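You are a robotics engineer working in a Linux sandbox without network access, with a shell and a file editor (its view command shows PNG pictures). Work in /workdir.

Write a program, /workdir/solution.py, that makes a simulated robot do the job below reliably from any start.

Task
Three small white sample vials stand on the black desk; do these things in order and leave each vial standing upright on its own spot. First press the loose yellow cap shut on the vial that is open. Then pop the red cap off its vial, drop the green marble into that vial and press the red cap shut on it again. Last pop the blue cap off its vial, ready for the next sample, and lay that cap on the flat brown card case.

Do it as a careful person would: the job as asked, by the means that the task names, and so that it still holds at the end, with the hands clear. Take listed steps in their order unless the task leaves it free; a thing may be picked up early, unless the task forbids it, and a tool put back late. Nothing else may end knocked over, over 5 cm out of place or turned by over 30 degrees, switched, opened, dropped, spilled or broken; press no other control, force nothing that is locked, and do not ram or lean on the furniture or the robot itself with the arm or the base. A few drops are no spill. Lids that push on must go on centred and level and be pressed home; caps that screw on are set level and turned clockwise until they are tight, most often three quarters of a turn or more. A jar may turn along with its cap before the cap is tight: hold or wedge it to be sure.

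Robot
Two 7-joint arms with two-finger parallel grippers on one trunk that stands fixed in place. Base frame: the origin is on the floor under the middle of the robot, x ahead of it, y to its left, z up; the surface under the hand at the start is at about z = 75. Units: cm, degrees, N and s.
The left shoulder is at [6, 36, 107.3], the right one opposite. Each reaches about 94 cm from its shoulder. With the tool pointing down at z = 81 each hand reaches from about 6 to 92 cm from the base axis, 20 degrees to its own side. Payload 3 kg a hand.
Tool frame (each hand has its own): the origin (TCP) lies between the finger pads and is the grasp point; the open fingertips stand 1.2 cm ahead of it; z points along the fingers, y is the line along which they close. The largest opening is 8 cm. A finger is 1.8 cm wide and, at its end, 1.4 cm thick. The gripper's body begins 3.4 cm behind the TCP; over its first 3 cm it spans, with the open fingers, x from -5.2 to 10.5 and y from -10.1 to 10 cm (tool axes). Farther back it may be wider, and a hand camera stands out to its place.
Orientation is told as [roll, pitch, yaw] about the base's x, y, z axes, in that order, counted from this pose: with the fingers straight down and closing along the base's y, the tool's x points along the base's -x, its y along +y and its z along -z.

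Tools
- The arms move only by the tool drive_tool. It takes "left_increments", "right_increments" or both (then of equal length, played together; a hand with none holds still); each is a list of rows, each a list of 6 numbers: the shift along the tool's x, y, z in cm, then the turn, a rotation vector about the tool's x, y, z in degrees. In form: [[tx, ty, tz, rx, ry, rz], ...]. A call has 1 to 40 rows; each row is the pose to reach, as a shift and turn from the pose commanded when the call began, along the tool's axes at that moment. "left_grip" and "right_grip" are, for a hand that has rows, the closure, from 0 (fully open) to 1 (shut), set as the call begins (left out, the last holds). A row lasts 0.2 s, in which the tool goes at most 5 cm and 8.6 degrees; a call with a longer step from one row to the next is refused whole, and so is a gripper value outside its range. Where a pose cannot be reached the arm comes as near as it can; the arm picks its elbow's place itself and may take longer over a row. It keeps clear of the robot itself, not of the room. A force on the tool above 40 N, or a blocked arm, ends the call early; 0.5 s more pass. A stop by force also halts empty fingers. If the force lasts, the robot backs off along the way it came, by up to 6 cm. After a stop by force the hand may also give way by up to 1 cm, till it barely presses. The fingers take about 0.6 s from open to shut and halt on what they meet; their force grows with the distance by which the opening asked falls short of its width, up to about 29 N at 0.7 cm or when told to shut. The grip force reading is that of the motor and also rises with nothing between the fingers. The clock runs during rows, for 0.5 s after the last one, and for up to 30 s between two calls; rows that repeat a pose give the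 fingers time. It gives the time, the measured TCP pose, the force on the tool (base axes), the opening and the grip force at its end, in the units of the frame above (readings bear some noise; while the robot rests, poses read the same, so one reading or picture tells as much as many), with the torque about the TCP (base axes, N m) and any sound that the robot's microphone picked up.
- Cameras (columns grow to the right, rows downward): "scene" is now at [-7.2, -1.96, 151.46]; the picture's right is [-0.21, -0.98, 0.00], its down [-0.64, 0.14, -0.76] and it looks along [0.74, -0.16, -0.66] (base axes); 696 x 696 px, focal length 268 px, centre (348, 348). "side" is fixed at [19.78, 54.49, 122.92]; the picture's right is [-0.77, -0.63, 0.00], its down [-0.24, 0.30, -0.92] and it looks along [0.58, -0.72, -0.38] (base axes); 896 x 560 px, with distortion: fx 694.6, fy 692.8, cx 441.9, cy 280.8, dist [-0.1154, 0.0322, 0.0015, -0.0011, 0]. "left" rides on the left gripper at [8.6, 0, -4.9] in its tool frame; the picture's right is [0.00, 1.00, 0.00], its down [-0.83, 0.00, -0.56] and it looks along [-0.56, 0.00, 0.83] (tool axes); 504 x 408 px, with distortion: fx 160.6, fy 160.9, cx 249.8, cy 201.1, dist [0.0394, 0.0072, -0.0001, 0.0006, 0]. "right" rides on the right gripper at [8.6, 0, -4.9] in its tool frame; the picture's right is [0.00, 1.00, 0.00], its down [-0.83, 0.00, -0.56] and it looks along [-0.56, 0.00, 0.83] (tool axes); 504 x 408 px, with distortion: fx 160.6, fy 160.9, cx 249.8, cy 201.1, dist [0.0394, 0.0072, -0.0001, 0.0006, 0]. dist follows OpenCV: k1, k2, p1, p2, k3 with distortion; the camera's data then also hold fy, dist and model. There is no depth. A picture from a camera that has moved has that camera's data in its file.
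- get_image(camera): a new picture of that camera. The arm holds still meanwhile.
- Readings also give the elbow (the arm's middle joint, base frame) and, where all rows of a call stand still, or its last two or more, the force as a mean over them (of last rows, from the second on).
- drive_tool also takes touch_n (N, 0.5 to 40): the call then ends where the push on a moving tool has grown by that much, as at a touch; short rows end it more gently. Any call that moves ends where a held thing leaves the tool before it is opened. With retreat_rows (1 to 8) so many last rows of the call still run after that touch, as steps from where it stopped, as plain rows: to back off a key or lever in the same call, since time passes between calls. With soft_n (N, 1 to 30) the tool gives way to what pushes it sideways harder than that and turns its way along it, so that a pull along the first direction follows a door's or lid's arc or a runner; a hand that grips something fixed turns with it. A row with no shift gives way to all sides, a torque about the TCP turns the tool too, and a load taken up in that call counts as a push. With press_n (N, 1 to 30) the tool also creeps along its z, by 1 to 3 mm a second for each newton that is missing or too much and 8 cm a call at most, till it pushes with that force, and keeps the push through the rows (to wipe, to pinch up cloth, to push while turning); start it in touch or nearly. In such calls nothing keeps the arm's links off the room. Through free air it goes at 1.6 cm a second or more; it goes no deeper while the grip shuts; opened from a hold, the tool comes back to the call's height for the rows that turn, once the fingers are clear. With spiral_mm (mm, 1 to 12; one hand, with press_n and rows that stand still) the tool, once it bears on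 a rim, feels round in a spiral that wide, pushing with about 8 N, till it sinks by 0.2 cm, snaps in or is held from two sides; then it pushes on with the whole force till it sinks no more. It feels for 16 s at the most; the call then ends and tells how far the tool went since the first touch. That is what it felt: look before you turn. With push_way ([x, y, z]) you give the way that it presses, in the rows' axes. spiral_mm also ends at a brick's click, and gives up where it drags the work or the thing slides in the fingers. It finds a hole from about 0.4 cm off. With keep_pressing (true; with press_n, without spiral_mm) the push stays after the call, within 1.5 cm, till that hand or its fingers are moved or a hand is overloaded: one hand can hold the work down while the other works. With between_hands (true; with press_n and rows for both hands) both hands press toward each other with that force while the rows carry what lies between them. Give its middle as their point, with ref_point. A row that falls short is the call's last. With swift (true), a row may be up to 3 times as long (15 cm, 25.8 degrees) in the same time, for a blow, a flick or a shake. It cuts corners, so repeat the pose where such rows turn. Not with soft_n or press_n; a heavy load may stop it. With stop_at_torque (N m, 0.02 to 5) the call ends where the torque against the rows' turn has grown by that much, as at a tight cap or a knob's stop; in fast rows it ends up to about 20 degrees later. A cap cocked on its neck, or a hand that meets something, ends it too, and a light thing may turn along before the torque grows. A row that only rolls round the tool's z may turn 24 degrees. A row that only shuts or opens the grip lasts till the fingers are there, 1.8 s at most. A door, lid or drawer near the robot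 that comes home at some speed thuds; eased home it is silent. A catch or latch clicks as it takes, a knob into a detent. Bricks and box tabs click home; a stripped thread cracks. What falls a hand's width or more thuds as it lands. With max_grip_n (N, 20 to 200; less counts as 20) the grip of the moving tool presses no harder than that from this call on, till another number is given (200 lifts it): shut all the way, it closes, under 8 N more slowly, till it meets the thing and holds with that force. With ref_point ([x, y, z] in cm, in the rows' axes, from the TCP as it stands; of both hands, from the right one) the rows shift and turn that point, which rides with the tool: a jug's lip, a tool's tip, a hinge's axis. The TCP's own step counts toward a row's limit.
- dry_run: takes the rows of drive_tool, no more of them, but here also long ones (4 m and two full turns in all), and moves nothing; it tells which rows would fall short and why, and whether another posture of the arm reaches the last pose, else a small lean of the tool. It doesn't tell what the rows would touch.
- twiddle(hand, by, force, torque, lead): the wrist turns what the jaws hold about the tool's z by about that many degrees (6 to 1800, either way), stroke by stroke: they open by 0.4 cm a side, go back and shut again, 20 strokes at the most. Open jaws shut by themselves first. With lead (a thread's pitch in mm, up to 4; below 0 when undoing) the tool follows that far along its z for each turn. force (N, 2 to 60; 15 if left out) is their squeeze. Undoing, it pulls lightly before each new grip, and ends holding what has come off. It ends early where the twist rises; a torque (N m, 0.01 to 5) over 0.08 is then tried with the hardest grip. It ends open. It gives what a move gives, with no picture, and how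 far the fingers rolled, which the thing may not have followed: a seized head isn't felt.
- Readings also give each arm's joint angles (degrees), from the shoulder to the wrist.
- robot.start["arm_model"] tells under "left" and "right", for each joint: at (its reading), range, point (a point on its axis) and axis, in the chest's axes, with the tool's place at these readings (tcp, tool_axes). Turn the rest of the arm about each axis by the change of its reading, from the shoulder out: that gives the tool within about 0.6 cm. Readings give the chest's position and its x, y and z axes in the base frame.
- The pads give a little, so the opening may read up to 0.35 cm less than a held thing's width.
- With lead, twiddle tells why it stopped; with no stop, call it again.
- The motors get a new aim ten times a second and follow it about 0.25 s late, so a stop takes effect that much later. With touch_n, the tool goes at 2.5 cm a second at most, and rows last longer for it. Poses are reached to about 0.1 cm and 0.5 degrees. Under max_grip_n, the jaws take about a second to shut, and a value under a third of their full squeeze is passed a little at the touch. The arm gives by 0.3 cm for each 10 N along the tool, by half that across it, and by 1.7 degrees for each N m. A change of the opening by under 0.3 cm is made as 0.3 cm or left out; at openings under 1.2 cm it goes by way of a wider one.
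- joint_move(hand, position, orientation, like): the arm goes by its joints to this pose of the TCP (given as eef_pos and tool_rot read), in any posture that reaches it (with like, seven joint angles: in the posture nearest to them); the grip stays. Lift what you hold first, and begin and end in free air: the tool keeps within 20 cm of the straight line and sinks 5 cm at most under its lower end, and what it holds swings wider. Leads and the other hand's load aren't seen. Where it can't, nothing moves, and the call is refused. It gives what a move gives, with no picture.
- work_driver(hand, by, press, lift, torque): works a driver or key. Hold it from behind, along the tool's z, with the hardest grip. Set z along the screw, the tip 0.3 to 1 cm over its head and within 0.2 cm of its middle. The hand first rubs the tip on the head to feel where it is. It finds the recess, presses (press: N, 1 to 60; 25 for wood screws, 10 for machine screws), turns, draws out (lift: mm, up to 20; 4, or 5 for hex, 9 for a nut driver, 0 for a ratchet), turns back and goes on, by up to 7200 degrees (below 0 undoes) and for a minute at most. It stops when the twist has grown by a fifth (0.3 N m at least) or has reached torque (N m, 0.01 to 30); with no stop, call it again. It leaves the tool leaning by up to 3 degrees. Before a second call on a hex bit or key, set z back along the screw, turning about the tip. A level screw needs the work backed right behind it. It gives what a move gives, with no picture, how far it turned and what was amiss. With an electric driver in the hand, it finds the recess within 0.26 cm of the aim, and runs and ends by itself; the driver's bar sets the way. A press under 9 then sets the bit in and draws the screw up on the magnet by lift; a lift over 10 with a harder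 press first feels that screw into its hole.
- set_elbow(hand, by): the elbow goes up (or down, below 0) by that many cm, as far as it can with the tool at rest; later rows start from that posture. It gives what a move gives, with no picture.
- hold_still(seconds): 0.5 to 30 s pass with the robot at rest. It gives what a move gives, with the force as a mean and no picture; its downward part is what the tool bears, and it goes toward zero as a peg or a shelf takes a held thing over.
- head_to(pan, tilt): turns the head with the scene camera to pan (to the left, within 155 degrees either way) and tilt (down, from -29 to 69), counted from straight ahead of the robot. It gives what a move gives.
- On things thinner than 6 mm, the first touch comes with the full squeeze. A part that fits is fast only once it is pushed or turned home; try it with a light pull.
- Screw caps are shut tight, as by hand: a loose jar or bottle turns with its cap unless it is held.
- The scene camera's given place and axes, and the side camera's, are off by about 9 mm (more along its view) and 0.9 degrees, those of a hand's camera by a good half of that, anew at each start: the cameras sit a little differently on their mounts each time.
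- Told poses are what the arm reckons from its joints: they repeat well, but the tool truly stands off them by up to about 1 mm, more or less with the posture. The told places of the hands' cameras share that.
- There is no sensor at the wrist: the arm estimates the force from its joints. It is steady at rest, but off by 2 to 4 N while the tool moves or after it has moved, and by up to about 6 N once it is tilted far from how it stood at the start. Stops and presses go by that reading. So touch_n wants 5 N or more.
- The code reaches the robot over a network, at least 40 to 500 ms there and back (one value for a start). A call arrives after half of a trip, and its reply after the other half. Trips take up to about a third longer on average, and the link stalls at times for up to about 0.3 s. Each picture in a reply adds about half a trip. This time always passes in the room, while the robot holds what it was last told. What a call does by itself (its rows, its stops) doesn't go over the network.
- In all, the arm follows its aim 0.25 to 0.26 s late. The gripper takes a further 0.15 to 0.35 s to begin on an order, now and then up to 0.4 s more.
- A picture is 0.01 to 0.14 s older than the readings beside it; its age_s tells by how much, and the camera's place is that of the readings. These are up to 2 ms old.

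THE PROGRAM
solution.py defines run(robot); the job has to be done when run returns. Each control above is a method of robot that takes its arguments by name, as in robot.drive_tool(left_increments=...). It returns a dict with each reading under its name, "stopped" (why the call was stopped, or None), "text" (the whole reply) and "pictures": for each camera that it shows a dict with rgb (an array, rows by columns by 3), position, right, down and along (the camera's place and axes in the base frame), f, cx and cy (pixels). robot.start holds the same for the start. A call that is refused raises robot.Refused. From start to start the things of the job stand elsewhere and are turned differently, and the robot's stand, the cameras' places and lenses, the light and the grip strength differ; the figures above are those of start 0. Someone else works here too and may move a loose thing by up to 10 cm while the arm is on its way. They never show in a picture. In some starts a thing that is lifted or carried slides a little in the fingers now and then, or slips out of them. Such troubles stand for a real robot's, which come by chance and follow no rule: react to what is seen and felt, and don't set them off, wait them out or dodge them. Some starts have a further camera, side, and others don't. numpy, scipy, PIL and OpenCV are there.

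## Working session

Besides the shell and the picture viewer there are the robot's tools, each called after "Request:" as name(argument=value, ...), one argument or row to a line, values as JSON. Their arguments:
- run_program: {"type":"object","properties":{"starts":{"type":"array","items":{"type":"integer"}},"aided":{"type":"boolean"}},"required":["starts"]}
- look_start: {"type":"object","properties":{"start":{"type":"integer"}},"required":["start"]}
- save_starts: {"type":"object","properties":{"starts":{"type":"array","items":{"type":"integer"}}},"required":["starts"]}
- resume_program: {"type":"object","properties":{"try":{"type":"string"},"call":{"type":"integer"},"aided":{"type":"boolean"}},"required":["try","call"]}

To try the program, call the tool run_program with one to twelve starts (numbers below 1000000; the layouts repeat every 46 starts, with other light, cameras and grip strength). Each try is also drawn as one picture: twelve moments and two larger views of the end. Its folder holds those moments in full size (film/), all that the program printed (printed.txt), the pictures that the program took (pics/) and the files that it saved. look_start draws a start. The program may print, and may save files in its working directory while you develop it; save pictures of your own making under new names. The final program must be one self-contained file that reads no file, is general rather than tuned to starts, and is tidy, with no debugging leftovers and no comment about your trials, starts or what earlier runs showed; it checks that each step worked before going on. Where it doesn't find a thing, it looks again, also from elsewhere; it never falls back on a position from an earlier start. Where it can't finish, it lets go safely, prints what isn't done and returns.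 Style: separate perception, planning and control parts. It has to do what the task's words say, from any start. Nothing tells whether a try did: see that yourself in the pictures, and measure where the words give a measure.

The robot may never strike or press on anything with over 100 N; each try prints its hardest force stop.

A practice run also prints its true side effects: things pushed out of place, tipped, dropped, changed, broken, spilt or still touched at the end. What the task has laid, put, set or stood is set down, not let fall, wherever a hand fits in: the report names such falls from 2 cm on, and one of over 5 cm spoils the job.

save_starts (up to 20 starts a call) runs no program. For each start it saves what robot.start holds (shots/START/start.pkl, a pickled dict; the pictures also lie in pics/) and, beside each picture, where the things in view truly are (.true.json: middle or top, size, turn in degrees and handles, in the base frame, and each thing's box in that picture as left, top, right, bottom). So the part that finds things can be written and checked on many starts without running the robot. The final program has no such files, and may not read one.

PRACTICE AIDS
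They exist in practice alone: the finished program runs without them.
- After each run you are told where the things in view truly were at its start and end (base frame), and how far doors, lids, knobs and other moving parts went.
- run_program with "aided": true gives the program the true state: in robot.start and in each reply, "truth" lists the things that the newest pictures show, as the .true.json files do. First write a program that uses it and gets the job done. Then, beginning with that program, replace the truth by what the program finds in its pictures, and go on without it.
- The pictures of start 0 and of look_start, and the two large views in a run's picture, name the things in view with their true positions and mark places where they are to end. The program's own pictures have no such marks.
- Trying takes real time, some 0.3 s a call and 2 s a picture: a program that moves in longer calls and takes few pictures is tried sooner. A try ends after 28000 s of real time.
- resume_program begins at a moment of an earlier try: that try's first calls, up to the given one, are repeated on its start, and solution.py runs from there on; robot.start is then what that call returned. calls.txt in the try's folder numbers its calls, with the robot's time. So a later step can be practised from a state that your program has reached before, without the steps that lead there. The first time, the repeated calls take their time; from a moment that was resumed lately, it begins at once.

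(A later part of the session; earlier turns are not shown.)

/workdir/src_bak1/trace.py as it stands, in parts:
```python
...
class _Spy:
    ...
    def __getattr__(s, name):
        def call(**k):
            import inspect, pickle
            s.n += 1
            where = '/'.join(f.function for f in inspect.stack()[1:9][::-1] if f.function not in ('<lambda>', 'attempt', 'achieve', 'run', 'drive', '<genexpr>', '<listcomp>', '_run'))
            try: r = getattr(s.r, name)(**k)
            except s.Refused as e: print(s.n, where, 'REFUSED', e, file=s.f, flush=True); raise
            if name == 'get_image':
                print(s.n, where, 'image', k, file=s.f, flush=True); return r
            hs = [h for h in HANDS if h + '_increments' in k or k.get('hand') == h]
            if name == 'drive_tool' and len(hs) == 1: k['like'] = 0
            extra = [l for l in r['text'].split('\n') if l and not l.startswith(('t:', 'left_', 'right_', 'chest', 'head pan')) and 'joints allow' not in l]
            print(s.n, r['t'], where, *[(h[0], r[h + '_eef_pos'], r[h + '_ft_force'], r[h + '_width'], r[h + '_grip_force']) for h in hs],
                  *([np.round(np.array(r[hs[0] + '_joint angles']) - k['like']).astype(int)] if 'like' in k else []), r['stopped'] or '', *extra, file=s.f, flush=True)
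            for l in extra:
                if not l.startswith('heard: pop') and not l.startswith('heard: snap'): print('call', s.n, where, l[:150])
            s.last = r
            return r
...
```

Request:
run_program(
  starts=[10,11,12,13,14,15,16,17,18,19,20,21],
  aided=true,
)

```text
start 10: the program ran to its end; ended at 432 s after 254 calls; force stops 0; side effects: none; picture: runs/014_start10/film.png
truly, at the start (base frame, cm): sample vial middle [62.9, -4.9, 77.0], turned -135.0 degrees; sample vial middle [71.4, 13.4, 77.0], turned -135.0 degrees; marble middle [89.4, 9.1, 75.8], turned -50.0 degrees; sample top [71.4, 13.4, 75.4], turned -135.0 degrees; sample vial middle [64.0, 5.3, 77.0], turned -135.0 degrees; card case middle [80.8, 6.0, 75.6], turned 18.0 degrees; tablet wake button middle [45.6, -30.9, 94.9], slid to -0.0 (shut 0.0, open 0.3); tablet middle [46.6, -23.3, 85.1], turned -121.0 degrees; monitor middle [85.2, -18.1, 98.2], turned -137.0 degrees; sample vial lid middle [71.4, 13.4, 79.5], turned -135.0 degrees; monitor power button middle [74.5, -19.8, 76.5], slid to -0.0 (shut 0.0, open 0.3); sample vial lid middle [64.0, 5.3, 79.5], turned -135.0 degrees; sample vial lid middle [71.4, -4.9, 75.4], turned -135.0 degrees; skate helmet middle [85.9, 43.5, 81.7], turned -135.0 degrees
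truly, at the end (base frame, cm): sample vial middle [62.8, -4.9, 77.0], turned -135.0 degrees; sample vial middle [71.4, 13.5, 77.0], turned -137.0 degrees; marble middle [71.4, 13.5, 76.2], turned 0.0 degrees; sample top [71.4, 13.5, 75.4], turned -137.0 degrees; sample vial middle [64.1, 5.3, 77.0], turned -135.0 degrees; card case middle [80.8, 6.0, 75.6], turned 18.0 degrees; tablet wake button middle [45.6, -30.9, 94.9], slid to -0.0 (shut 0.0, open 0.3); tablet middle [46.6, -23.3, 85.1], turned -121.0 degrees; monitor middle [85.2, -18.1, 98.2], turned -137.0 degrees; sample vial lid middle [62.8, -4.9, 79.5], turned -151.0 degrees; sample vial lid middle [71.4, 13.5, 79.5], turned -129.0 degrees
truly, parts that move: tablet wake button slides from 0 (shut) to 3 (open) mm: -0 at the start, -0 to -0 on the way, -0 at the end; monitor power button slides from 0 (shut) to 3 (open) mm: -0 at the start, -0 to -0 on the way, -0 at the end; computer backup button slides from 0 (shut) to 3 (open) mm: -0 at the start, -0 to -0 on the way, -0 at the end; computer power button slides from 0 (shut) to 3 (open) mm: -0 at the start, -0 to -0 on the way, -0 at the end
The job is done.
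pick l(-98,33); put l(-114,33); h7; pop l(-85,58) r(85,64); put r(111,40); h6; pick l(-12,40); put l(35,40); h7; pick l(138,12); put l(119,12); h6; pop l(-45,58) r(120,64); put r(47,51); put r(47,51); h6
calls 254 robot time 431.8 cpu 35

start 11: the program ran to its end; ended at 452 s after 254 calls; force stops 0; side effects: none; picture: runs/014_start11/film.png
truly, at the start (base frame, cm): sample vial middle [66.5, -15.6, 77.0], turned -135.0 degrees; sample vial middle [75.0, 2.8, 77.0], turned -135.0 degrees; marble middle [75.8, 7.6, 75.8], turned -72.0 degrees; sample top [75.0, 2.8, 75.4], turned -135.0 degrees; sample vial middle [67.5, -5.3, 77.0], turned -135.0 degrees; card case middle [77.5, -8.2, 75.6], turned -143.0 degrees; tablet wake button middle [49.2, -41.5, 94.9], slid to -0.0 (shut 0.0, open 0.3); tablet middle [50.1, -33.9, 85.1], turned -121.0 degrees; sample vial lid middle [75.0, 2.8, 79.5], turned -135.0 degrees; sample vial lid middle [67.5, -5.3, 79.5], turned -135.0 degrees; monitor middle [88.7, -28.7, 98.2], turned -137.0 degrees; monitor power button middle [78.0, -30.4, 76.5], slid to -0.0 (shut 0.0, open 0.3); sample vial lid middle [75.0, -15.6, 75.4], turned -135.0 degrees; skate helmet middle [89.4, 32.9, 81.7], turned -135.0 degrees; old phone middle [94.0, 31.8, 133.6], turned -120.0 degrees
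truly, at the end (base frame, cm): sample vial middle [66.4, -15.4, 77.0], turned -135.0 degrees; sample vial middle [75.8, 3.6, 77.0], turned -127.0 degrees; marble middle [75.8, 3.6, 76.2], turned -111.0 degrees; sample top [75.8, 3.6, 75.4], turned -127.0 degrees; sample vial middle [67.4, -5.3, 77.0], turned -133.0 degrees; card case middle [77.5, -8.2, 75.6], turned -143.0 degrees; tablet wake button middle [49.2, -41.5, 94.9], slid to -0.0 (shut 0.0, open 0.3); tablet middle [50.1, -33.9, 85.1], turned -121.0 degrees; sample vial lid middle [66.4, -15.4, 79.5], turned -145.0 degrees
truly, parts that move: tablet wake button slides from 0 (shut) to 3 (open) mm: -0 at the start, -0 to -0 on the way, -0 at the end; monitor power button slides from 0 (shut) to 3 (open) mm: -0 at the start, -0 to -0 on the way, -0 at the end; computer backup button slides from 0 (shut) to 3 (open) mm: -0 at the start, -0 to -0 on the way, -0 at the end
Setback: the red cap is not where it was.
The job is done.
pick r(-109,24); put r(-119,24); h7; pop l(-100,58) r(75,64); put r(-37,51); NOFERRY; pick l(80,0); put l(53,12); h6; pick l(-143,-12); pick l(61,0); put l(53,0); h6; pop l(-50,58) r(115,64); put r(12,46); put r(12,46); h13
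calls 254 robot time 451.6 cpu 45

start 12: the program ran to its end; ended at 180 s after 103 calls; force stops 0; side effects: none; picture: runs/014_start12/film.png
truly, at the start (base frame, cm): sample vial middle [62.9, -12.0, 77.0], turned -135.0 degrees; sample vial middle [71.4, 6.4, 77.0], turned -135.0 degrees; marble middle [91.4, 11.3, 75.8], turned 124.0 degrees; sample top [71.4, 6.4, 75.4], turned -135.0 degrees; sample vial middle [64.0, -1.8, 77.0], turned -135.0 degrees; card case middle [77.8, 10.6, 75.6], turned -163.0 degrees; tablet wake button middle [45.6, -37.9, 94.9], slid to -0.0 (shut 0.0, open 0.3); tablet middle [46.6, -30.3, 85.1], turned -121.0 degrees; sample vial lid middle [64.0, -1.8, 79.5], turned -135.0 degrees; sample vial lid middle [71.4, -12.0, 75.4], turned -135.0 degrees; monitor middle [85.2, -25.1, 98.2], turned -137.0 degrees; sample vial lid middle [71.4, 6.4, 79.5], turned -135.0 degrees; monitor power button middle [74.5, -26.9, 76.5], slid to -0.0 (shut 0.0, open 0.3); skate helmet middle [85.9, 36.4, 81.7], turned -135.0 degrees
truly, at the end (base frame, cm): sample vial middle [63.0, -12.2, 77.0], turned -135.0 degrees; sample vial middle [71.4, 6.4, 77.0], turned -135.0 degrees; marble middle [91.4, 11.3, 75.8], turned 124.0 degrees; sample top [71.4, 6.4, 75.4], turned -135.0 degrees; sample vial middle [64.0, -1.8, 77.0], turned -135.0 degrees; card case middle [77.8, 10.6, 75.6], turned -163.0 degrees; tablet wake button middle [45.6, -37.9, 94.9], slid to -0.0 (shut 0.0, open 0.3); tablet middle [46.6, -30.3, 85.1], turned -121.0 degrees; sample vial lid middle [63.0, -12.2, 79.5], turned -151.0 degrees; monitor middle [85.2, -25.1, 98.2], turned -137.0 degrees
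truly, parts that move: tablet wake button slides from 0 (shut) to 3 (open) mm: -0 at the start, -0 to -0 on the way, -0 at the end; monitor power button slides from 0 (shut) to 3 (open) mm: -0 at the start, -0 to -0 on the way, -0 at the end; computer backup button slides from 0 (shut) to 3 (open) mm: -0 at the start, -0 to -0 on the way, -0 at the end; computer power button slides from 0 (shut) to 3 (open) mm: -0 at the start, -0 to -0 on the way, -0 at the end
Setback: the yellow cap is not where it was.
Setback: no way to get both hands to the red vial.
Setback: no way to get both hands to the red vial.
Setback: no way to get both hands to the red vial.
Setback: no way to get both hands to the red vial.
Setback: no way to get both hands to the red vial.
Setback: no way to get both hands to the red vial.
Not done: pop the red cap off; drop the marble into the red cap's vial; press the red cap shut; pop the blue cap off; lay the blue cap on the card case; see that the vials stand upright.
pick r(-46,24); pick l(-102,33); put l(-118,33); h7
calls 103 robot time 179.4 cpu 24

start 13: the program ran to its end; ended at 413 s after 259 calls; force stops 2, the hardest at 63 N; side effects: none; picture: runs/014_start13/film.png
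truly, at the start (base frame, cm): sample vial middle [62.9, -12.0, 77.0], turned -135.0 degrees; sample vial middle [71.4, 6.4, 77.0], turned -135.0 degrees; marble middle [88.0, -0.9, 75.8], turned 60.0 degrees; sample top [71.4, 6.4, 75.4], turned -135.0 degrees; sample vial middle [64.0, -1.8, 77.0], turned -135.0 degrees; card case middle [75.9, -2.8, 75.6], turned -76.0 degrees; tablet wake button middle [45.6, -38.0, 94.9], slid to -0.0 (shut 0.0, open 0.3); tablet middle [46.6, -30.3, 85.1], turned -121.0 degrees; monitor middle [85.2, -25.2, 98.2], turned -137.0 degrees; sample vial lid middle [71.4, 6.4, 79.5], turned -135.0 degrees; sample vial lid middle [64.0, -1.8, 79.5], turned -135.0 degrees; monitor power button middle [74.5, -26.9, 76.5], slid to -0.0 (shut 0.0, open 0.3); skate helmet middle [85.9, 36.4, 81.7], turned -135.0 degrees; sample vial lid middle [71.4, -12.0, 75.4], turned -135.0 degrees
truly, at the end (base frame, cm): sample vial middle [62.9, -11.9, 77.0], turned -135.0 degrees; sample vial middle [71.5, 6.4, 77.0], turned -136.0 degrees; marble middle [71.5, 6.4, 76.2], turned 75.0 degrees; sample top [71.5, 6.4, 75.4], turned -136.0 degrees; sample vial middle [64.0, -1.8, 77.0], turned -135.0 degrees; card case middle [75.9, -2.8, 75.6], turned -76.0 degrees; tablet wake button middle [43.4, -39.4, 94.9], slid to -0.0 (shut 0.0, open 0.3); tablet middle [44.1, -31.8, 85.1], turned -120.0 degrees; sample vial lid middle [62.9, -11.9, 79.5], turned -144.0 degrees; monitor middle [85.2, -25.2, 98.2], turned -137.0 degrees
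truly, parts that move: tablet wake button slides from 0 (shut) to 3 (open) mm: -0 at the start, -0 to -0 on the way, -0 at the end; monitor power button slides from 0 (shut) to 3 (open) mm: -0 at the start, -0 to -0 on the way, -0 at the end; computer backup button slides from 0 (shut) to 3 (open) mm: -0 at the start, -0 to -0 on the way, -0 at the end; computer power button slides from 0 (shut) to 3 (open) mm: -0 at the start, -0 to -0 on the way, -0 at the end
1 open_vial/park/go/travel stops so far: 1, the hardest at 40 N
call 232 open_vial/back_out/move stops so far: 1, the hardest at 40 N
call 233 open_vial/set_down/carry/go/glide stops so far: 1, the hardest at 40 N
call 234 open_vial/set_down/carry/go/glide stops so far: 1, the hardest at 40 N
call 235 open_vial/set_down/carry/go/glide stops so far: 1, the hardest at 40 N
call 237 open_vial/set_down/carry/move stops so far: 1, the hardest at 40 N
call 238 open_vial/set_down/carry/ease/move stops so far: 1, the hardest at 40 N
call 240 open_vial/set_down/carry/ease/move stops so far: 1, the hardest at 40 N
call 241 open_vial/set_down/let_go/grip stops so far: 1, the hardest at 40 N
call 242 open_vial/set_down/let_go/back_out/move stops so far: 1, the hardest at 40 N
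call 244 inspect/find/look_from/go/travel stops so far: 1, the hardest at 40 N
call 245 inspect/find/look_from/go/travel stops so far: 1, the hardest at 40 N
call 246 inspect/find/look_from/go/travel stops so far: 2, the hardest at 63 N
call 246 inspect/find/look_from/go/travel stopped (right hand): the force on the tool passed its limit at 63 N (the readings are from after the stop); the commanded pose is
A view is left out: a move was cut short (stopped (right hand): the force on the tool passed its limit at 63 N (the readings are from after the stop); the commanded pose is now the measured one).
call 247 inspect/find/look_from/go/travel stops so far: 2, the hardest at 63 N
call 248 inspect/find/look_from/go/travel stops so far: 2, the hardest at 63 N
call 249 inspect/find/look_from/go/travel stops so far: 2, the hardest at 63 N
call 251 inspect/find/look_from/go/travel stops so far: 2, the hardest at 63 N
call 252 inspect/find/look_from/go/travel stops so far: 2, the hardest at 63 N
call 253 inspect/find/look_from/go/travel stops so far: 2, the hardest at 63 N
call 254 inspect/find/look_from/go/travel stops so far: 2, the hardest at 63 N
call 256 park_both/park/go/travel stops so far: 2, the hardest at 63 N
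call 257 park_both/park/go/travel stops so far: 2, the hardest at 63 N
call 258 park_both/park/go/travel stops so far: 2, the hardest at 63 N
call 259 park_both/park/go/travel stops so far: 2, the hardest at 63 N
The job is done.
pick r(-46,24); put r(-55,24); h7; pop l(-85,58) r(85,64); put r(108,40); h6; pick r(23,40); pick r(23,40); put r(24,33); h7; pick l(125,0); pick r(108,24); put r(99,24); h7; pop l(-45,58) r(120,64); put r(34,51); put r(34,51); h6
calls 259 robot time 412.7 cpu 46

start 14: the program ran to its end; ended at 413 s after 247 calls; force stops 0; side effects: none; picture: runs/014_start14/film.png
truly, at the start (base frame, cm): sample vial middle [62.9, -19.1, 77.0], turned -135.0 degrees; sample vial middle [71.4, -0.7, 77.0], turned -135.0 degrees; marble middle [83.1, -3.2, 75.8], turned -92.0 degrees; sample top [71.4, -0.7, 75.4], turned -135.0 degrees; sample vial middle [64.0, -8.8, 77.0], turned -135.0 degrees; card case middle [79.2, 5.1, 75.6], turned -31.0 degrees; tablet wake button middle [45.6, -45.0, 94.9], slid to -0.0 (shut 0.0, open 0.3); tablet middle [46.6, -37.4, 85.1], turned -121.0 degrees; monitor middle [85.2, -32.2, 98.2], turned -137.0 degrees; monitor power button middle [74.5, -34.0, 76.5], slid to -0.0 (shut 0.0, open 0.3); sample vial lid middle [71.4, -0.7, 79.5], turned -135.0 degrees; sample vial lid middle [71.4, -19.1, 75.4], turned -135.0 degrees; sample vial lid middle [64.0, -8.8, 79.5], turned -135.0 degrees; old phone middle [90.5, 28.3, 133.6], turned -120.0 degrees; skate helmet middle [85.9, 29.3, 81.7], turned -135.0 degrees
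truly, at the end (base frame, cm): sample vial middle [63.0, -19.3, 77.0], turned -135.0 degrees; sample vial middle [71.5, -0.5, 77.0], turned -137.0 degrees; marble middle [71.5, -0.5, 76.2], turned -96.0 degrees; sample top [71.5, -0.5, 75.4], turned -137.0 degrees; sample vial middle [63.9, -8.9, 77.0], turned -135.0 degrees; card case middle [79.2, 5.1, 75.6], turned -31.0 degrees; tablet wake button middle [45.6, -45.0, 94.9], slid to -0.0 (shut 0.0, open 0.3); tablet middle [46.6, -37.4, 85.1], turned -121.0 degrees; sample vial lid middle [63.0, -19.3, 79.5], turned -157.0 degrees; monitor middle [85.2, -32.2, 98.2], turned -137.0 degrees; monitor power button middle [74.5, -34.0, 76.5], slid to -0.0 (shut 0.0, open 0.3)
truly, parts that move: tablet wake button slides from 0 (shut) to 3 (open) mm: -0 at the start, -0 to -0 on the way, -0 at the end; monitor power button slides from 0 (shut) to 3 (open) mm: -0 at the start, -0 to -0 on the way, -0 at the end; computer backup button slides from 0 (shut) to 3 (open) mm: -0 at the start, -0 to -0 on the way, -0 at the end
Setback: the yellow cap is not where it was.
The job is done.
pick r(153,0); pick r(-99,33); put r(-121,33); h7; pop l(-70,58) r(90,64); put r(53,46); h6; pick r(-7,33); put r(-13,33); h7; pick r(5,12); put r(11,12); h6; pop l(-50,58) r(120,64); put r(58,46); put r(58,46); h8
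calls 247 robot time 413.1 cpu 37

start 15: the program ran to its end; ended at 376 s after 253 calls; force stops 0; side effects: none; picture: runs/014_start15/film.png
truly, at the start (base frame, cm): sample vial middle [62.9, -12.0, 77.0], turned -135.0 degrees; sample vial middle [71.4, 6.4, 77.0], turned -135.0 degrees; marble middle [68.4, -4.9, 75.8], turned -101.0 degrees; sample top [71.4, 6.4, 75.4], turned -135.0 degrees; sample vial middle [64.0, -1.8, 77.0], turned -135.0 degrees; card case middle [80.5, 11.8, 75.6], turned -50.0 degrees; tablet wake button middle [45.6, -37.9, 94.9], slid to -0.0 (shut 0.0, open 0.3); tablet middle [46.6, -30.3, 85.1], turned -121.0 degrees; sample vial lid middle [71.4, 6.4, 79.5], turned -135.0 degrees; monitor middle [85.2, -25.1, 98.2], turned -137.0 degrees; sample vial lid middle [64.0, -1.8, 79.5], turned -135.0 degrees; sample vial lid middle [71.4, -12.0, 75.4], turned -135.0 degrees; monitor power button middle [74.5, -26.9, 76.5], slid to -0.0 (shut 0.0, open 0.3); skate helmet middle [85.9, 36.4, 81.7], turned -135.0 degrees; old phone middle [90.5, 35.4, 133.6], turned -120.0 degrees
truly, at the end (base frame, cm): sample vial middle [62.9, -12.0, 77.0], turned -135.0 degrees; sample vial middle [71.4, 6.4, 77.0], turned -136.0 degrees; marble middle [71.4, 6.4, 76.2], turned -43.0 degrees; sample top [71.4, 6.4, 75.4], turned -136.0 degrees; sample vial middle [63.9, -1.8, 77.0], turned -135.0 degrees; card case middle [80.5, 11.8, 75.6], turned -50.0 degrees; tablet wake button middle [45.6, -37.9, 94.9], slid to -0.0 (shut 0.0, open 0.3); tablet middle [46.6, -30.3, 85.1], turned -121.0 degrees; sample vial lid middle [62.9, -12.0, 79.5], turned -168.0 degrees; monitor middle [85.2, -25.1, 98.2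], turned -137.0 degrees; monitor power button middle [74.5, -26.9, 76.5], slid to -0.0 (shut 0.0, open 0.3)
truly, parts that move: tablet wake button slides from 0 (shut) to 3 (open) mm: -0 at the start, -0 to -0 on the way, -0 at the end; monitor power button slides from 0 (shut) to 3 (open) mm: -0 at the start, -0 to -0 on the way, -0 at the end; computer backup button slides from 0 (shut) to 3 (open) mm: -0 at the start, -0 to -0 on the way, -0 at the end; computer power button slides from 0 (shut) to 3 (open) mm: -0 at the start, -0 to -0 on the way, -0 at the end
look 22 red cap slid [-0.09 -0.23 -0.07]
The job is done.
pick r(-46,24); put r(-79,24); h7; pop l(-85,58) r(80,64); put r(6,40); h8; pick l(-171,12); put l(-115,12); h6; pick r(6,33); put r(15,33); h7; pop l(-45,58) r(120,64); put r(63,46); put r(63,46); h8
calls 253 robot time 375.5 cpu 39

start 16: the program ran to its end; ended at 397 s after 248 calls; force stops 0; side effects: none; picture: runs/014_start16/film.png
truly, at the start (base frame, cm): sample vial middle [66.5, -8.5, 77.0], turned -135.0 degrees; sample vial middle [75.0, 9.9, 77.0], turned -135.0 degrees; marble middle [79.3, 6.1, 75.8], turned -117.0 degrees; sample top [75.0, 9.9, 75.4], turned -135.0 degrees; sample vial middle [67.5, 1.8, 77.0], turned -135.0 degrees; card case middle [82.5, -3.2, 75.6], turned -162.0 degrees; tablet wake button middle [49.2, -34.4, 94.9], slid to -0.0 (shut 0.0, open 0.3); tablet middle [50.1, -26.8, 85.1], turned -121.0 degrees; monitor middle [88.7, -21.6, 98.2], turned -137.0 degrees; monitor power button middle [78.0, -23.4, 76.5], slid to -0.0 (shut 0.0, open 0.3); sample vial lid middle [75.0, -8.5, 75.4], turned -135.0 degrees; sample vial lid middle [67.5, 1.8, 79.5], turned -135.0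 degrees; sample vial lid middle [75.0, 9.9, 79.5], turned -135.0 degrees; skate helmet middle [89.4, 40.0, 81.7], turned -135.0 degrees
truly, at the end (base frame, cm): sample vial middle [66.5, -8.6, 77.0], turned -135.0 degrees; sample vial middle [74.8, 9.9, 77.0], turned -135.0 degrees; marble middle [74.7, 9.9, 76.2], turned -122.0 degrees; sample top [74.8, 9.9, 75.4], turned -135.0 degrees; sample vial middle [67.4, 1.7, 77.0], turned -135.0 degrees; card case middle [82.5, -3.2, 75.6], turned -162.0 degrees; tablet wake button middle [49.2, -34.4, 94.9], slid to -0.0 (shut 0.0, open 0.3); tablet middle [50.1, -26.8, 85.1], turned -121.0 degrees; sample vial lid middle [66.5, -8.6, 79.5], turned -168.0 degrees
truly, parts that move: tablet wake button slides from 0 (shut) to 3 (open) mm: -0 at the start, -0 to -0 on the way, -0 at the end; monitor power button slides from 0 (shut) to 3 (open) mm: -0 at the start, -0 to -0 on the way, -0 at the end; computer backup button slides from 0 (shut) to 3 (open) mm: -0 at the start, -0 to -0 on the way, -0 at the end; computer power button slides from 0 (shut) to 3 (open) mm: -0 at the start, -0 to -0 on the way, -0 at the end
The job is done.
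pick r(-44,24); put r(-77,24); h7; pop l(-90,58) r(75,64); put r(108,46); h6; pick r(72,33); put r(64,40); h5; pick l(53,12); put l(57,12); h6; pop l(-45,58) r(120,64); put r(-19,51); put r(-19,51); NOFERRY
calls 248 robot time 396.5 cpu 33

start 17: the program ran to its end; ended at 381 s after 243 calls; force stops 0; side effects: none; picture: runs/014_start17/film.png
truly, at the start (base frame, cm): sample vial middle [62.9, -12.0, 77.0], turned -135.0 degrees; sample vial middle [71.4, 6.4, 77.0], turned -135.0 degrees; marble middle [69.4, -2.7, 75.8], turned -160.0 degrees; sample top [71.4, 6.4, 75.4], turned -135.0 degrees; sample vial middle [64.0, -1.8, 77.0], turned -135.0 degrees; card case middle [77.5, 0.9, 75.6], turned -45.0 degrees; tablet wake button middle [45.6, -37.9, 94.9], slid to -0.0 (shut 0.0, open 0.3); tablet middle [46.6, -30.3, 85.1], turned -121.0 degrees; monitor middle [85.2, -25.1, 98.2], turned -137.0 degrees; sample vial lid middle [71.4, 6.4, 79.5], turned -135.0 degrees; sample vial lid middle [64.0, -1.8, 79.5], turned -135.0 degrees; monitor power button middle [74.5, -26.9, 76.5], slid to -0.0 (shut 0.0, open 0.3); sample vial lid middle [71.4, -12.0, 75.4], turned -135.0 degrees; skate helmet middle [85.9, 36.4, 81.7], turned -135.0 degrees
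truly, at the end (base frame, cm): sample vial middle [62.9, -11.9, 77.0], turned -135.0 degrees; sample vial middle [71.3, 6.4, 77.0], turned -141.0 degrees; marble middle [71.3, 6.4, 76.2], turned 75.0 degrees; sample top [71.3, 6.4, 75.4], turned -141.0 degrees; sample vial middle [64.0, -1.8, 77.0], turned -134.0 degrees; card case middle [77.5, 0.9, 75.6], turned -45.0 degrees; tablet wake button middle [45.6, -37.9, 94.9], slid to -0.0 (shut 0.0, open 0.3); tablet middle [46.6, -30.3, 85.1], turned -121.0 degrees; sample vial lid middle [62.9, -11.9, 79.5], turned -168.0 degrees; monitor middle [85.2, -25.1, 98.2], turned -137.0 degrees; monitor power button middle [74.5, -26.9, 76.5], slid to -0.0 (shut 0.0, open 0.3)
truly, parts that move: tablet wake button slides from 0 (shut) to 3 (open) mm: -0 at the start, -0 to -0 on the way, -0 at the end; monitor power button slides from 0 (shut) to 3 (open) mm: -0 at the start, -0 to -0 on the way, -0 at the end; computer backup button slides from 0 (shut) to 3 (open) mm: -0 at the start, -0 to -0 on the way, -0 at the end
look 33 red cap slid [ 0.43 -0.19  0.28]
The job is done.
pick r(-46,24); put r(-79,24); h7; pop l(-90,58) r(75,64); put r(-79,33); NOFERRY; pick r(154,33); put r(75,40); h5; pick l(-4,33); put l(30,33); h5; pop l(-45,58) r(120,64); put r(57,51); put r(57,51); h6
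calls 243 robot time 380.6 cpu 33

start 18: the program ran to its end; ended at 940 s after 556 calls; force stops 0; side effects: none; picture: runs/014_start18/film.png
truly, at the start (base frame, cm): sample vial middle [62.9, -12.0, 77.0], turned -135.0 degrees; sample vial middle [71.4, 6.4, 77.0], turned -135.0 degrees; marble middle [91.1, 9.1, 75.8], turned 150.0 degrees; sample top [71.4, 6.4, 75.4], turned -135.0 degrees; sample vial middle [64.0, -1.8, 77.0], turned -135.0 degrees; card case middle [78.8, -7.7, 75.6], turned 180.0 degrees; tablet wake button middle [45.6, -38.0, 94.9], slid to -0.0 (shut 0.0, open 0.3); tablet middle [46.6, -30.3, 85.1], turned -121.0 degrees; sample vial lid middle [64.0, -1.8, 79.5], turned -135.0 degrees; sample vial lid middle [71.4, 6.4, 79.5], turned -135.0 degrees; sample vial lid middle [71.4, -12.0, 75.4], turned -135.0 degrees; monitor middle [85.2, -25.2, 98.2], turned -137.0 degrees; monitor power button middle [74.5, -26.9, 76.5], slid to -0.0 (shut 0.0, open 0.3); skate helmet middle [85.9, 36.4, 81.7], turned -135.0 degrees
truly, at the end (base frame, cm): sample vial middle [62.9, -11.9, 77.0], turned -135.0 degrees; sample vial middle [71.6, 6.4, 77.0], turned -135.0 degrees; marble middle [71.6, 6.4, 76.2], turned 142.0 degrees; sample top [71.6, 6.4, 75.4], turned -135.0 degrees; sample vial middle [64.0, -1.8, 77.0], turned -135.0 degrees; card case middle [79.0, -7.8, 75.6], turned 180.0 degrees; tablet wake button middle [45.6, -38.0, 94.9], slid to -0.0 (shut 0.0, open 0.3); tablet middle [46.6, -30.3, 85.1], turned -121.0 degrees; sample vial lid middle [62.9, -11.9, 79.5], turned -108.0 degrees; monitor middle [85.2, -25.2, 98.2], turned -137.0 degrees
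truly, parts that move: tablet wake button slides from 0 (shut) to 3 (open) mm: -0 at the start, -0 to -0 on the way, -0 at the end; monitor power button slides from 0 (shut) to 3 (open) mm: -0 at the start, -0 to -0 on the way, -0 at the end; computer backup button slides from 0 (shut) to 3 (open) mm: -0 at the start, -0 to -0 on the way, -0 at the end; computer power button slides from 0 (shut) to 3 (open) mm: -0 at the start, -0 to -0 on the way, -0 at the end
f [ 0.4  0.1 -1. ]
look 76 blue cap off [ 0.4  0.1 -1. ]; blue cap on edge 144.0
look 77 blue cap off [ 0.4  0.1 -1. ]
look 78 blue cap off [ 0.4  0.1 -1. ]
look 79 blue cap off [ 0.4  0.1 -1. ]
look 80 blue cap off [ 0.4  0.1 -1. ]
look 81 blue cap off [ 0.4  0.1 -1. ]
look 82 blue cap off [ 0.4  0.1 -1. ]
Setback: the card is nowhere to be seen.
look 83 blue cap off [ 0.4  0.1 -1. ]
look 84 blue cap off [ 0.3  0.2 -1.1]
look 85 blue cap off [ 0.4  0.1 -1. ]
look 86 blue cap off [ 0.2  0.2 -1.1]
look 87 blue cap off [ 0.4  0.1 -1. ]; blue cap on edge 156.0
look 88 blue cap off [ 0.4  0.1 -1. ]
look 89 blue cap off [ 0.4  0.1 -1. ]; blue cap on edge 144.0
look 90 blue cap off [ 0.4  0.1 -1. ]
look 91 blue cap off [ 0.4  0.1 -1. ]
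look 92 blue cap off [ 0.4  0.1 -1. ]
look 93 blue cap off [ 0.4  0.1 -1. ]
look 94 blue cap off [ 0.4  0.1 -1. ]
look 95 blue cap off [ 0.4  0.1 -1. ]
Setback: the card is nowhere to be seen.
look 96 blue cap off [ 0.4  0.1 -1. ]
look 97 blue cap off [ 0.3  0.2 -1.1]
look 98 blue cap off [ 0.4  0.1 -1. ]
look 99 blue cap off [ 0.2  0.2 -1.1]
look 100 blue cap off [ 0.4  0.1 -1. ]; blue cap on edge 168.0
look 101 blue cap off [ 0.4  0.1 -1. ]
look 102 blue cap off [ 0.4  0.1 -1. ]; blue cap on edge 144.0
look 103 blue cap off [ 0.4  0.1 -1. ]
look 104 blue cap off [ 0.4  0.1 -1. ]
look 105 blue cap off [ 0.4  0.1 -1. ]
look 106 blue cap off [ 0.4  0.1 -1. ]
look 107 blue cap off [ 0.4  0.1 -1. ]
look 108 blue cap off [ 0.4  0.1 -1. ]
Setback: the card is nowhere to be seen.
look 109 blue cap off [ 0.4  0.1 -1. ]
look 110 blue cap off [ 0.3  0.2 -1.1]
look 111 blue cap off [ 0.4  0.1 -1. ]
look 112 blue cap off [ 0.2  0.1 -1.1]
look 113 blue cap off [ 0.4  0.1 -1. ]; blue cap on edge 168.0
look 114 blue cap off [ 0.4  0.1 -1. ]
look 115 blue cap off [ 0.4  0.1 -1. ]; blue cap on edge 156.0
look 116 blue cap off [ 0.4  0.1 -1. ]
look 117 blue cap off [ 0.4  0.1 -1. ]
look 118 blue cap off [ 0.4  0.1 -1. ]
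look 119 blue cap off [ 0.4  0.1 -1. ]
look 120 blue cap off [ 0.4  0.1 -1. ]
look 121 blue cap off [ 0.4  0.1 -1. ]
Setback: the card is nowhere to be seen.
look 122 blue cap off [ 0.4  0.1 -1. ]
Not done: lay the blue cap on the card case; see that the vials stand upright.
pick r(146,12); put r(173,12); h6; pop l(-85,58) r(85,64); put r(58,40); h6; pick l(-18,46); put l(-6,33); h7; pick r(58,40); put r(63,40); h7; pop l(-45,58) r(120,64); put r(-45,51); put r(-45,51); NOFERRY; put r(-20,46); h2
calls 556 robot time 939.5 cpu 109

start 19: the program ran to its end; ended at 425 s after 259 calls; force stops 0; side effects: none; picture: runs/014_start19/film.png
truly, at the start (base frame, cm): sample vial middle [62.9, -12.0, 77.0], turned -135.0 degrees; sample vial middle [71.4, 6.4, 77.0], turned -135.0 degrees; marble middle [79.2, -9.0, 75.8], turned 126.0 degrees; sample top [71.4, 6.4, 75.4], turned -135.0 degrees; sample vial middle [64.0, -1.8, 77.0], turned -135.0 degrees; card case middle [91.4, 10.3, 75.6], turned 25.0 degrees; tablet wake button middle [45.6, -37.9, 94.9], slid to -0.0 (shut 0.0, open 0.3); tablet middle [46.6, -30.3, 85.1], turned -121.0 degrees; sample vial lid middle [64.0, -1.8, 79.5], turned -135.0 degrees; sample vial lid middle [71.4, 6.4, 79.5], turned -135.0 degrees; sample vial lid middle [71.4, -12.0, 75.4], turned -135.0 degrees; monitor power button middle [74.5, -26.9, 76.5], slid to -0.0 (shut 0.0, open 0.3); monitor middle [85.2, -25.1, 98.2], turned -137.0 degrees
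truly, at the end (base frame, cm): sample vial middle [62.9, -11.9, 77.0], turned -135.0 degrees; sample vial middle [71.5, 6.4, 77.0], turned -134.0 degrees; marble middle [71.5, 6.4, 76.2], turned 145.0 degrees; sample top [71.5, 6.4, 75.4], turned -134.0 degrees; sample vial middle [64.0, -1.8, 77.0], turned -135.0 degrees; card case middle [91.4, 10.3, 75.6], turned 25.0 degrees; tablet wake button middle [45.6, -37.9, 94.9], slid to -0.0 (shut 0.0, open 0.3); tablet middle [46.6, -30.3, 85.1], turned -121.0 degrees; sample vial lid middle [62.9, -11.9, 79.5], turned -168.0 degrees; monitor middle [85.2, -25.1, 98.2], turned -137.0 degrees; monitor power button middle [74.5, -26.9, 76.5], slid to -0.0 (shut 0.0, open 0.3)
truly, parts that move: tablet wake button slides from 0 (shut) to 3 (open) mm: -0 at the start, -0 to -0 on the way, -0 at the end; monitor power button slides from 0 (shut) to 3 (open) mm: -0 at the start, -0 to -0 on the way, -0 at the end; computer backup button slides from 0 (shut) to 3 (open) mm: -0 at the start, -0 to -0 on the way, -0 at the end; computer power button slides from 0 (shut) to 3 (open) mm: -0 at the start, -0 to -0 on the way, -0 at the end
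look 14 yellow cap slid [ 0.23 -0.01  0.1 ]
The job is done.
pick r(-46,24); put r(-79,24); h7; pop l(-85,58) r(85,64); put r(83,51); h6; pick r(-34,46); put r(-9,46); h7; pick l(18,12); put l(30,12); h6; pop l(-45,58) r(120,64); put r(107,46); h6; pick l(49,24); put l(13,40); h5
calls 259 robot time 424.4 cpu 40

start 20: the program ran to its end; ended at 740 s after 457 calls; force stops 0; side effects: sample/cap on the floor; picture: runs/014_start20/film.png
truly, at the start (base frame, cm): sample vial middle [59.4, -8.5, 77.0], turned -135.0 degrees; sample vial middle [67.9, 9.9, 77.0], turned -135.0 degrees; marble middle [67.7, 1.5, 75.8], turned 11.0 degrees; sample top [67.9, 9.9, 75.4], turned -135.0 degrees; sample vial middle [60.5, 1.8, 77.0], turned -135.0 degrees; card case middle [87.3, 7.4, 75.6], turned -165.0 degrees; tablet wake button middle [42.1, -34.4, 94.9], slid to -0.0 (shut 0.0, open 0.3); tablet middle [43.0, -26.8, 85.1], turned -121.0 degrees; sample vial lid middle [67.9, 9.9, 79.5], turned -135.0 degrees; sample vial lid middle [60.5, 1.8, 79.5], turned -135.0 degrees; sample vial lid middle [67.9, -8.5, 75.4], turned -135.0 degrees; monitor middle [81.6, -21.6, 98.2], turned -137.0 degrees; monitor power button middle [71.0, -23.4, 76.5], slid to -0.0 (shut 0.0, open 0.3); skate helmet middle [82.4, 40.0, 81.7], turned -135.0 degrees
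truly, at the end (base frame, cm): sample vial middle [59.4, -8.5, 77.0], turned -135.0 degrees; sample vial middle [67.9, 10.2, 77.0], turned -140.0 degrees; marble middle [67.7, 1.5, 75.8], turned 11.0 degrees; sample top [67.9, 10.2, 75.4], turned -140.0 degrees; sample vial middle [60.5, 1.8, 77.0], turned -135.0 degrees; card case middle [87.3, 7.4, 75.6], turned -165.0 degrees; tablet wake button middle [42.1, -34.4, 94.9], slid to -0.0 (shut 0.0, open 0.3); tablet middle [43.0, -26.8, 85.1], turned -121.0 degrees; monitor middle [81.6, -21.6, 98.2], turned -137.0 degrees; sample vial lid middle [59.4, -8.5, 79.5], turned -168.0 degrees; monitor power button middle [71.0, -23.4, 76.5], slid to -0.0 (shut 0.0, open 0.3); sample vial lid middle [60.5, 1.8, 79.5], turned -135.0 degrees
truly, parts that move: tablet wake button slides from 0 (shut) to 3 (open) mm: -0 at the start, -0 to -0 on the way, -0 at the end; monitor power button slides from 0 (shut) to 3 (open) mm: -0 at the start, -0 to -0 on the way, -0 at the end; computer backup button slides from 0 (shut) to 3 (open) mm: -0 at the start, -0 to -0 on the way, -0 at the end; computer power button slides from 0 (shut) to 3 (open) mm: -0 at the start, -0 to -0 on the way, -0 at the end
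vial/set_down/let_go/grip heard: thud
look 23 card off [-14.8  17.9   0. ]
look 24 card off [-14.8  17.7   0. ]
look 26 card off [-14.9  17.7   0. ]
look 27 card off [-14.9  17.8   0. ]
look 30 card off [-14.9  17.8   0. ]
look 31 card off [-14.9  17.8   0. ]
look 32 card off [-14.9  17.8   0. ]
look 34 card off [-14.9  17.9   0. ]
look 35 card off [-14.9  17.8   0. ]
Setback: the red cap is nowhere to be seen.
look 36 card off [-14.9  17.8   0. ]
look 37 card off [-14.9  17.8   0. ]
look 38 card off [-14.9  17.8   0. ]
look 39 card off [-14.9  17.7   0. ]
look 40 card off [-15.   17.8  -0. ]
look 43 card off [-15.   17.8  -0. ]
look 44 card off [-15.   17.8  -0. ]
look 45 card off [-15.   17.8   0. ]
look 46 card off [-15.   17.8   0. ]
look 47 card off [-15.   17.8  -0. ]
look 48 card off [-15.   17.8  -0. ]
Setback: the red cap is nowhere to be seen.
look 49 card off [-15.   17.8  -0. ]
look 50 card off [-15.   17.8  -0. ]
look 52 card off [-15.   17.7   0. ]
look 53 card off [-15.   17.8   0. ]
look 56 card off [-15.   17.8   0. ]
look 57 card off [-15.   17.8   0. ]
look 58 card off [-15.   17.8   0. ]
look 61 card off [-15.   17.8   0. ]
Setback: the red cap is nowhere to be seen.
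look 62 card off [-15.   17.8   0. ]
look 63 card off [-15.   17.8   0. ]
look 65 card off [-15.   17.8   0. ]
look 66 card off [-15.   17.8   0. ]
look 68 card moved to [70.9 27.9 75.6]; card off [-16.4  20.5  -0. ]
look 69 card off [-16.3  20.2   0. ]
look 74 card moved to [73.2 26.3 75.6]; card off [-14.1  18.9  -0. ]
Setback: the red cap is nowhere to be seen.
look 75 card off [-14.2  18.9  -0. ]
look 78 card off [-14.1  18.7  -0. ]
look 80 card off [-14.3  18.8  -0. ]
look 82 card off [-14.4  18.8  -0. ]
look 83 card off [-14.4  18.9  -0. ]
look 84 card off [-14.5  18.9  -0. ]
look 86 card off [-14.5  18.9  -0. ]
Setback: the red cap is nowhere to be seen.
look 92 card off [-14.6  19.   -0. ]
look 93 card off [-14.6  19.   -0. ]
look 95 card off [-14.6  19.   -0. ]
look 96 card off [-14.6  19.   -0. ]
look 97 card off [-14.6  19.   -0. ]
look 99 card off [-14.6  19.   -0. ]
look 100 card off [-14.7  19.   -0. ]
Setback: the red cap is nowhere to be seen.
look 101 card off [-14.6  19.   -0. ]
Not done: drop the marble into the red cap's vial; press the red cap shut; pop the blue cap off; lay the blue cap on the card case; see that the vials stand upright.
pick r(-42,24); put r(-75,24); h7; pop l(-75,58) r(85,64); put r(-26,51); NOFERRY
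calls 457 robot time 740.3 cpu 77

start 21: the program ran to its end; ended at 364 s after 240 calls; force stops 0; side effects: none; picture: runs/014_start21/film.png
truly, at the start (base frame, cm): sample vial middle [62.9, -12.0, 77.0], turned -135.0 degrees; sample vial middle [71.4, 6.4, 77.0], turned -135.0 degrees; marble middle [79.1, 17.6, 75.8], turned -177.0 degrees; sample top [71.4, 6.4, 75.4], turned -135.0 degrees; sample vial middle [64.0, -1.8, 77.0], turned -135.0 degrees; card case middle [83.1, -2.2, 75.6], turned -164.0 degrees; monitor middle [85.2, -25.2, 98.2], turned -137.0 degrees; tablet wake button middle [45.6, -38.0, 94.9], slid to -0.0 (shut 0.0, open 0.3); tablet middle [46.6, -30.3, 85.1], turned -121.0 degrees; monitor power button middle [74.5, -26.9, 76.5], slid to -0.0 (shut 0.0, open 0.3); sample vial lid middle [71.4, -12.0, 75.4], turned -135.0 degrees; sample vial lid middle [64.0, -1.8, 79.5], turned -135.0 degrees; sample vial lid middle [71.4, 6.4, 79.5], turned -135.0 degrees; skate helmet middle [85.9, 36.4, 81.7], turned -135.0 degrees; old phone middle [90.5, 35.4, 133.6], turned -120.0 degrees
truly, at the end (base frame, cm): sample vial middle [63.0, -12.0, 77.0], turned -135.0 degrees; sample vial middle [71.6, 6.3, 77.0], turned -136.0 degrees; marble middle [71.6, 6.3, 76.2], turned -177.0 degrees; sample top [71.6, 6.3, 75.4], turned -136.0 degrees; sample vial middle [64.0, -1.8, 77.0], turned -135.0 degrees; card case middle [83.1, -2.2, 75.6], turned -163.0 degrees; tablet wake button middle [45.6, -38.0, 94.9], slid to -0.0 (shut 0.0, open 0.3); tablet middle [46.6, -30.3, 85.1], turned -121.0 degrees; sample vial lid middle [63.0, -12.0, 79.5], turned -168.0 degrees; monitor middle [85.2, -25.2, 98.2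], turned -137.0 degrees
truly, parts that move: tablet wake button slides from 0 (shut) to 3 (open) mm: -0 at the start, -0 to -0 on the way, -0 at the end; monitor power button slides from 0 (shut) to 3 (open) mm: -0 at the start, -0 to -0 on the way, -0 at the end; computer backup button slides from 0 (shut) to 3 (open) mm: -0 at the start, -0 to -0 on the way, -0 at the end; computer power button slides from 0 (shut) to 3 (open) mm: -0 at the start, -0 to -0 on the way, -0 at the end
The job is done.
pick r(-46,24); put r(-79,24); h7; pop l(-95,58) r(75,64); put r(106,46); h6; pick l(40,46); put l(42,46); h7; pick l(50,24); put l(66,24); h7; pop l(-45,58) r(120,64); put r(-19,51); put r(-19,51); NOFERRY
calls 240 robot time 363.9 cpu 34
```

```bash
cd /workdir && sed -i "s/'chest', 'head pan'))/'chest', 'head pan', 'stops so far'))/" src/trace.py && for n in 11 12 14; do echo == $n; grep -v "stops so far" runs/014_start$n/printed.txt | head -8; done; grep -n -A1 image runs/014_start12/trace.txt | grep -v '^--' | cut -c1-250 | sed -n 1,50p
```

```text
== 11
Setback: the red cap is not where it was.
The job is done.
pick r(-109,24); put r(-119,24); h7; pop l(-100,58) r(75,64); put r(-37,51); NOFERRY; pick l(80,0); put l(53,12); h6; pick l(-143,-12); pick l(61,0); put l(53,0); h6; pop l(-50,58) r(115,64); put r(12,46); put r(12,46); h13
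calls 254 robot time 451.6 cpu 45
== 12
Setback: the yellow cap is not where it was.
Setback: no way to get both hands to the red vial.
Setback: no way to get both hands to the red vial.
Setback: no way to get both hands to the red vial.
Setback: no way to get both hands to the red vial.
Setback: no way to get both hands to the red vial.
Setback: no way to get both hands to the red vial.
Not done: pop the red cap off; drop the marble into the red cap's vial; press the red cap shut; pop the blue cap off; lay the blue cap on the card case; see that the vials stand upright.
== 14
Setback: the yellow cap is not where it was.
The job is done.
pick r(153,0); pick r(-99,33); put r(-121,33); h7; pop l(-70,58) r(90,64); put r(53,46); h6; pick r(-7,33); put r(-13,33); h7; pick r(5,12); put r(11,12); h6; pop l(-50,58) r(120,64); put r(58,46); put r(58,46); h8
calls 247 robot time 413.1 cpu 37
6:6 survey/look_from/spied/look/look image 0 left
7-    blue cap [64.04 -1.87 79.45] card [78.31 10.15 75.6 ] marble [91.84 11.32 75.8 ] red cap [71.66  6.36 79.45] yellow cap [ 71.49 -12.2   75.45] yellow vial [ 62.88 -12.12  77.  ]
10:9 survey/look_from/spied/look/look image 1 left
11-    blue cap [63.99 -1.74 79.45] card [77.98 10.3  75.6 ] marble [91.37 11.4  75.8 ] red cap [71.46  6.41 79.45] yellow cap [ 71.39 -11.93  75.45] yellow vial [ 62.84 -11.78  77.  ]
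14:12 survey/look_from/spied/look/look image 2 left
15-    blue cap [63.98 -1.74 79.45] card [78.14 10.36 75.6 ] marble [91.38 11.38 75.8 ] red cap [71.46  6.41 79.45] yellow cap [ 71.38 -11.97  75.45] yellow vial [ 62.87 -11.84  77.  ]
21:18 survey/look_from/spied/look/look image 3 left
22-    blue cap [63.99 -1.76 79.45] card [78.13 10.39 75.6 ] marble [91.45 11.36 75.8 ] red cap [71.48  6.39 79.45] yellow cap [ 71.42 -11.99  75.45] yellow vial [ 62.91 -11.86  77.  ]
28:24 survey/look_from/spied/look/look image 4 right
29-    blue cap [64.   -1.75 79.45] card [78.11 10.39 75.6 ] marble [91.43 11.34 75.8 ] red cap [71.47  6.38 79.45] yellow cap [ 71.42 -11.96  75.45] yellow vial [ 62.93 -11.79  77.  ]
32:27 survey/look_from/spied/look/look image 5 right
33-    blue cap [64.   -1.74 79.45] card [78.05 10.37 75.6 ] marble [91.43 11.35 75.8 ] red cap [71.47  6.38 79.45] yellow cap [ 71.41 -11.96  75.45] yellow vial [ 62.91 -11.82  77.  ]
36:30 survey/look_from/spied/look/look image 6 right
37-    blue cap [64.   -1.74 79.45] card [78.06 10.36 75.6 ] marble [91.43 11.35 75.8 ] red cap [71.47  6.36 79.45] yellow cap [ 71.42 -11.99  75.45] yellow vial [ 62.93 -11.88  77.  ]
40:33 survey/look_from/spied/look/look image 7 right
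41-    blue cap [64.01 -1.73 79.45] card [78.04 10.38 75.6 ] marble [91.41 11.36 75.8 ] red cap [71.47  6.38 79.45] yellow cap [ 71.43 -11.97  75.45] yellow vial [ 62.96 -11.86  77.  ]
45:37 survey/look_from/spied/look/look image 8 right
46-    blue cap [64.   -1.74 79.45] yellow cap [ 71.43 -11.99  75.45] yellow vial [ 62.95 -11.89  77.  ]
53:44 survey/look_from/spied/look/look image 9 right
54-    blue cap [64.   -1.73 79.45] card [78.   10.33 75.6 ] yellow cap [ 71.42 -11.99  75.45] yellow vial [ 62.94 -11.9   77.  ]
61:51 close_vial/pick/approach/drift/spied/look/look image 10 right
62-    yellow cap [ 71.5  -12.14  75.45]
64:53 close_vial/pick/approach/drift/spied/look/look image 11 right
65-    yellow cap [ 71.49 -12.24  75.45]
67:55 close_vial/pick/approach/drift/spied/look/look image 12 right
68-   
70:57 <module>/recover/spied/look/look image 13 right
71-   
73:59 find/look_from/spied/look/look image 14 right
74-    yellow cap [ 71.39 -11.98  75.45] yellow vial [ 62.98 -11.92  77.  ]
85:70 close_vial/pick/approach/drift/spied/look/look image 15 left
86-    yellow cap [ 71.44 -12.08  75.45] yellow vial [ 62.95 -12.03  77.  ]
88:72 close_vial/pick/approach/drift/spied/look/look image 16 left
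89-    yellow cap [ 71.44 -12.05  75.45] yellow vial [ 62.94 -12.01  77.  ]
91:74 close_vial/pick/approach/drift/spied/look/look image 17 left
92-    yellow cap [ 71.42 -12.03  75.45] yellow vial [ 62.87 -12.04  77.  ]
96:78 close_vial/carry/drift/spied/look/look image 18 left
97-    blue cap [64.01 -1.74 79.45] yellow vial [ 62.9  -11.99  77.  ] load [-0.72  0.17  0.83]
100:81 close_vial/carry/spied/look/look image 19 left
101-    load [-0.72  0.17  0.83]
113:93 close_vial/let_go/spied/look/look image 20 left
114-    blue cap [63.98 -1.68 79.45] yellow cap [ 63.03 -12.21  79.45]
115:94 <module>/recover/spied/look/look image 21 left
116-    blue cap [63.98 -1.7  79.45] yellow cap [ 63.02 -12.21  79.45]
117:95 <module>/recover/spied/look/look image 22 left
118-    blue cap [64.   -1.7  79.45] yellow cap [ 63.03 -12.21  79.45]
119:96 <module>/recover/spied/look/look image 23 left
120-    blue cap [63.99 -1.69 79.45] yellow cap [ 63.03 -12.21  79.45]
121:97 <module>/recover/spied/look/look image 24 left
122-    blue cap [64.   -1.71 79.45] yellow cap [ 63.04 -12.21  79.45]
```

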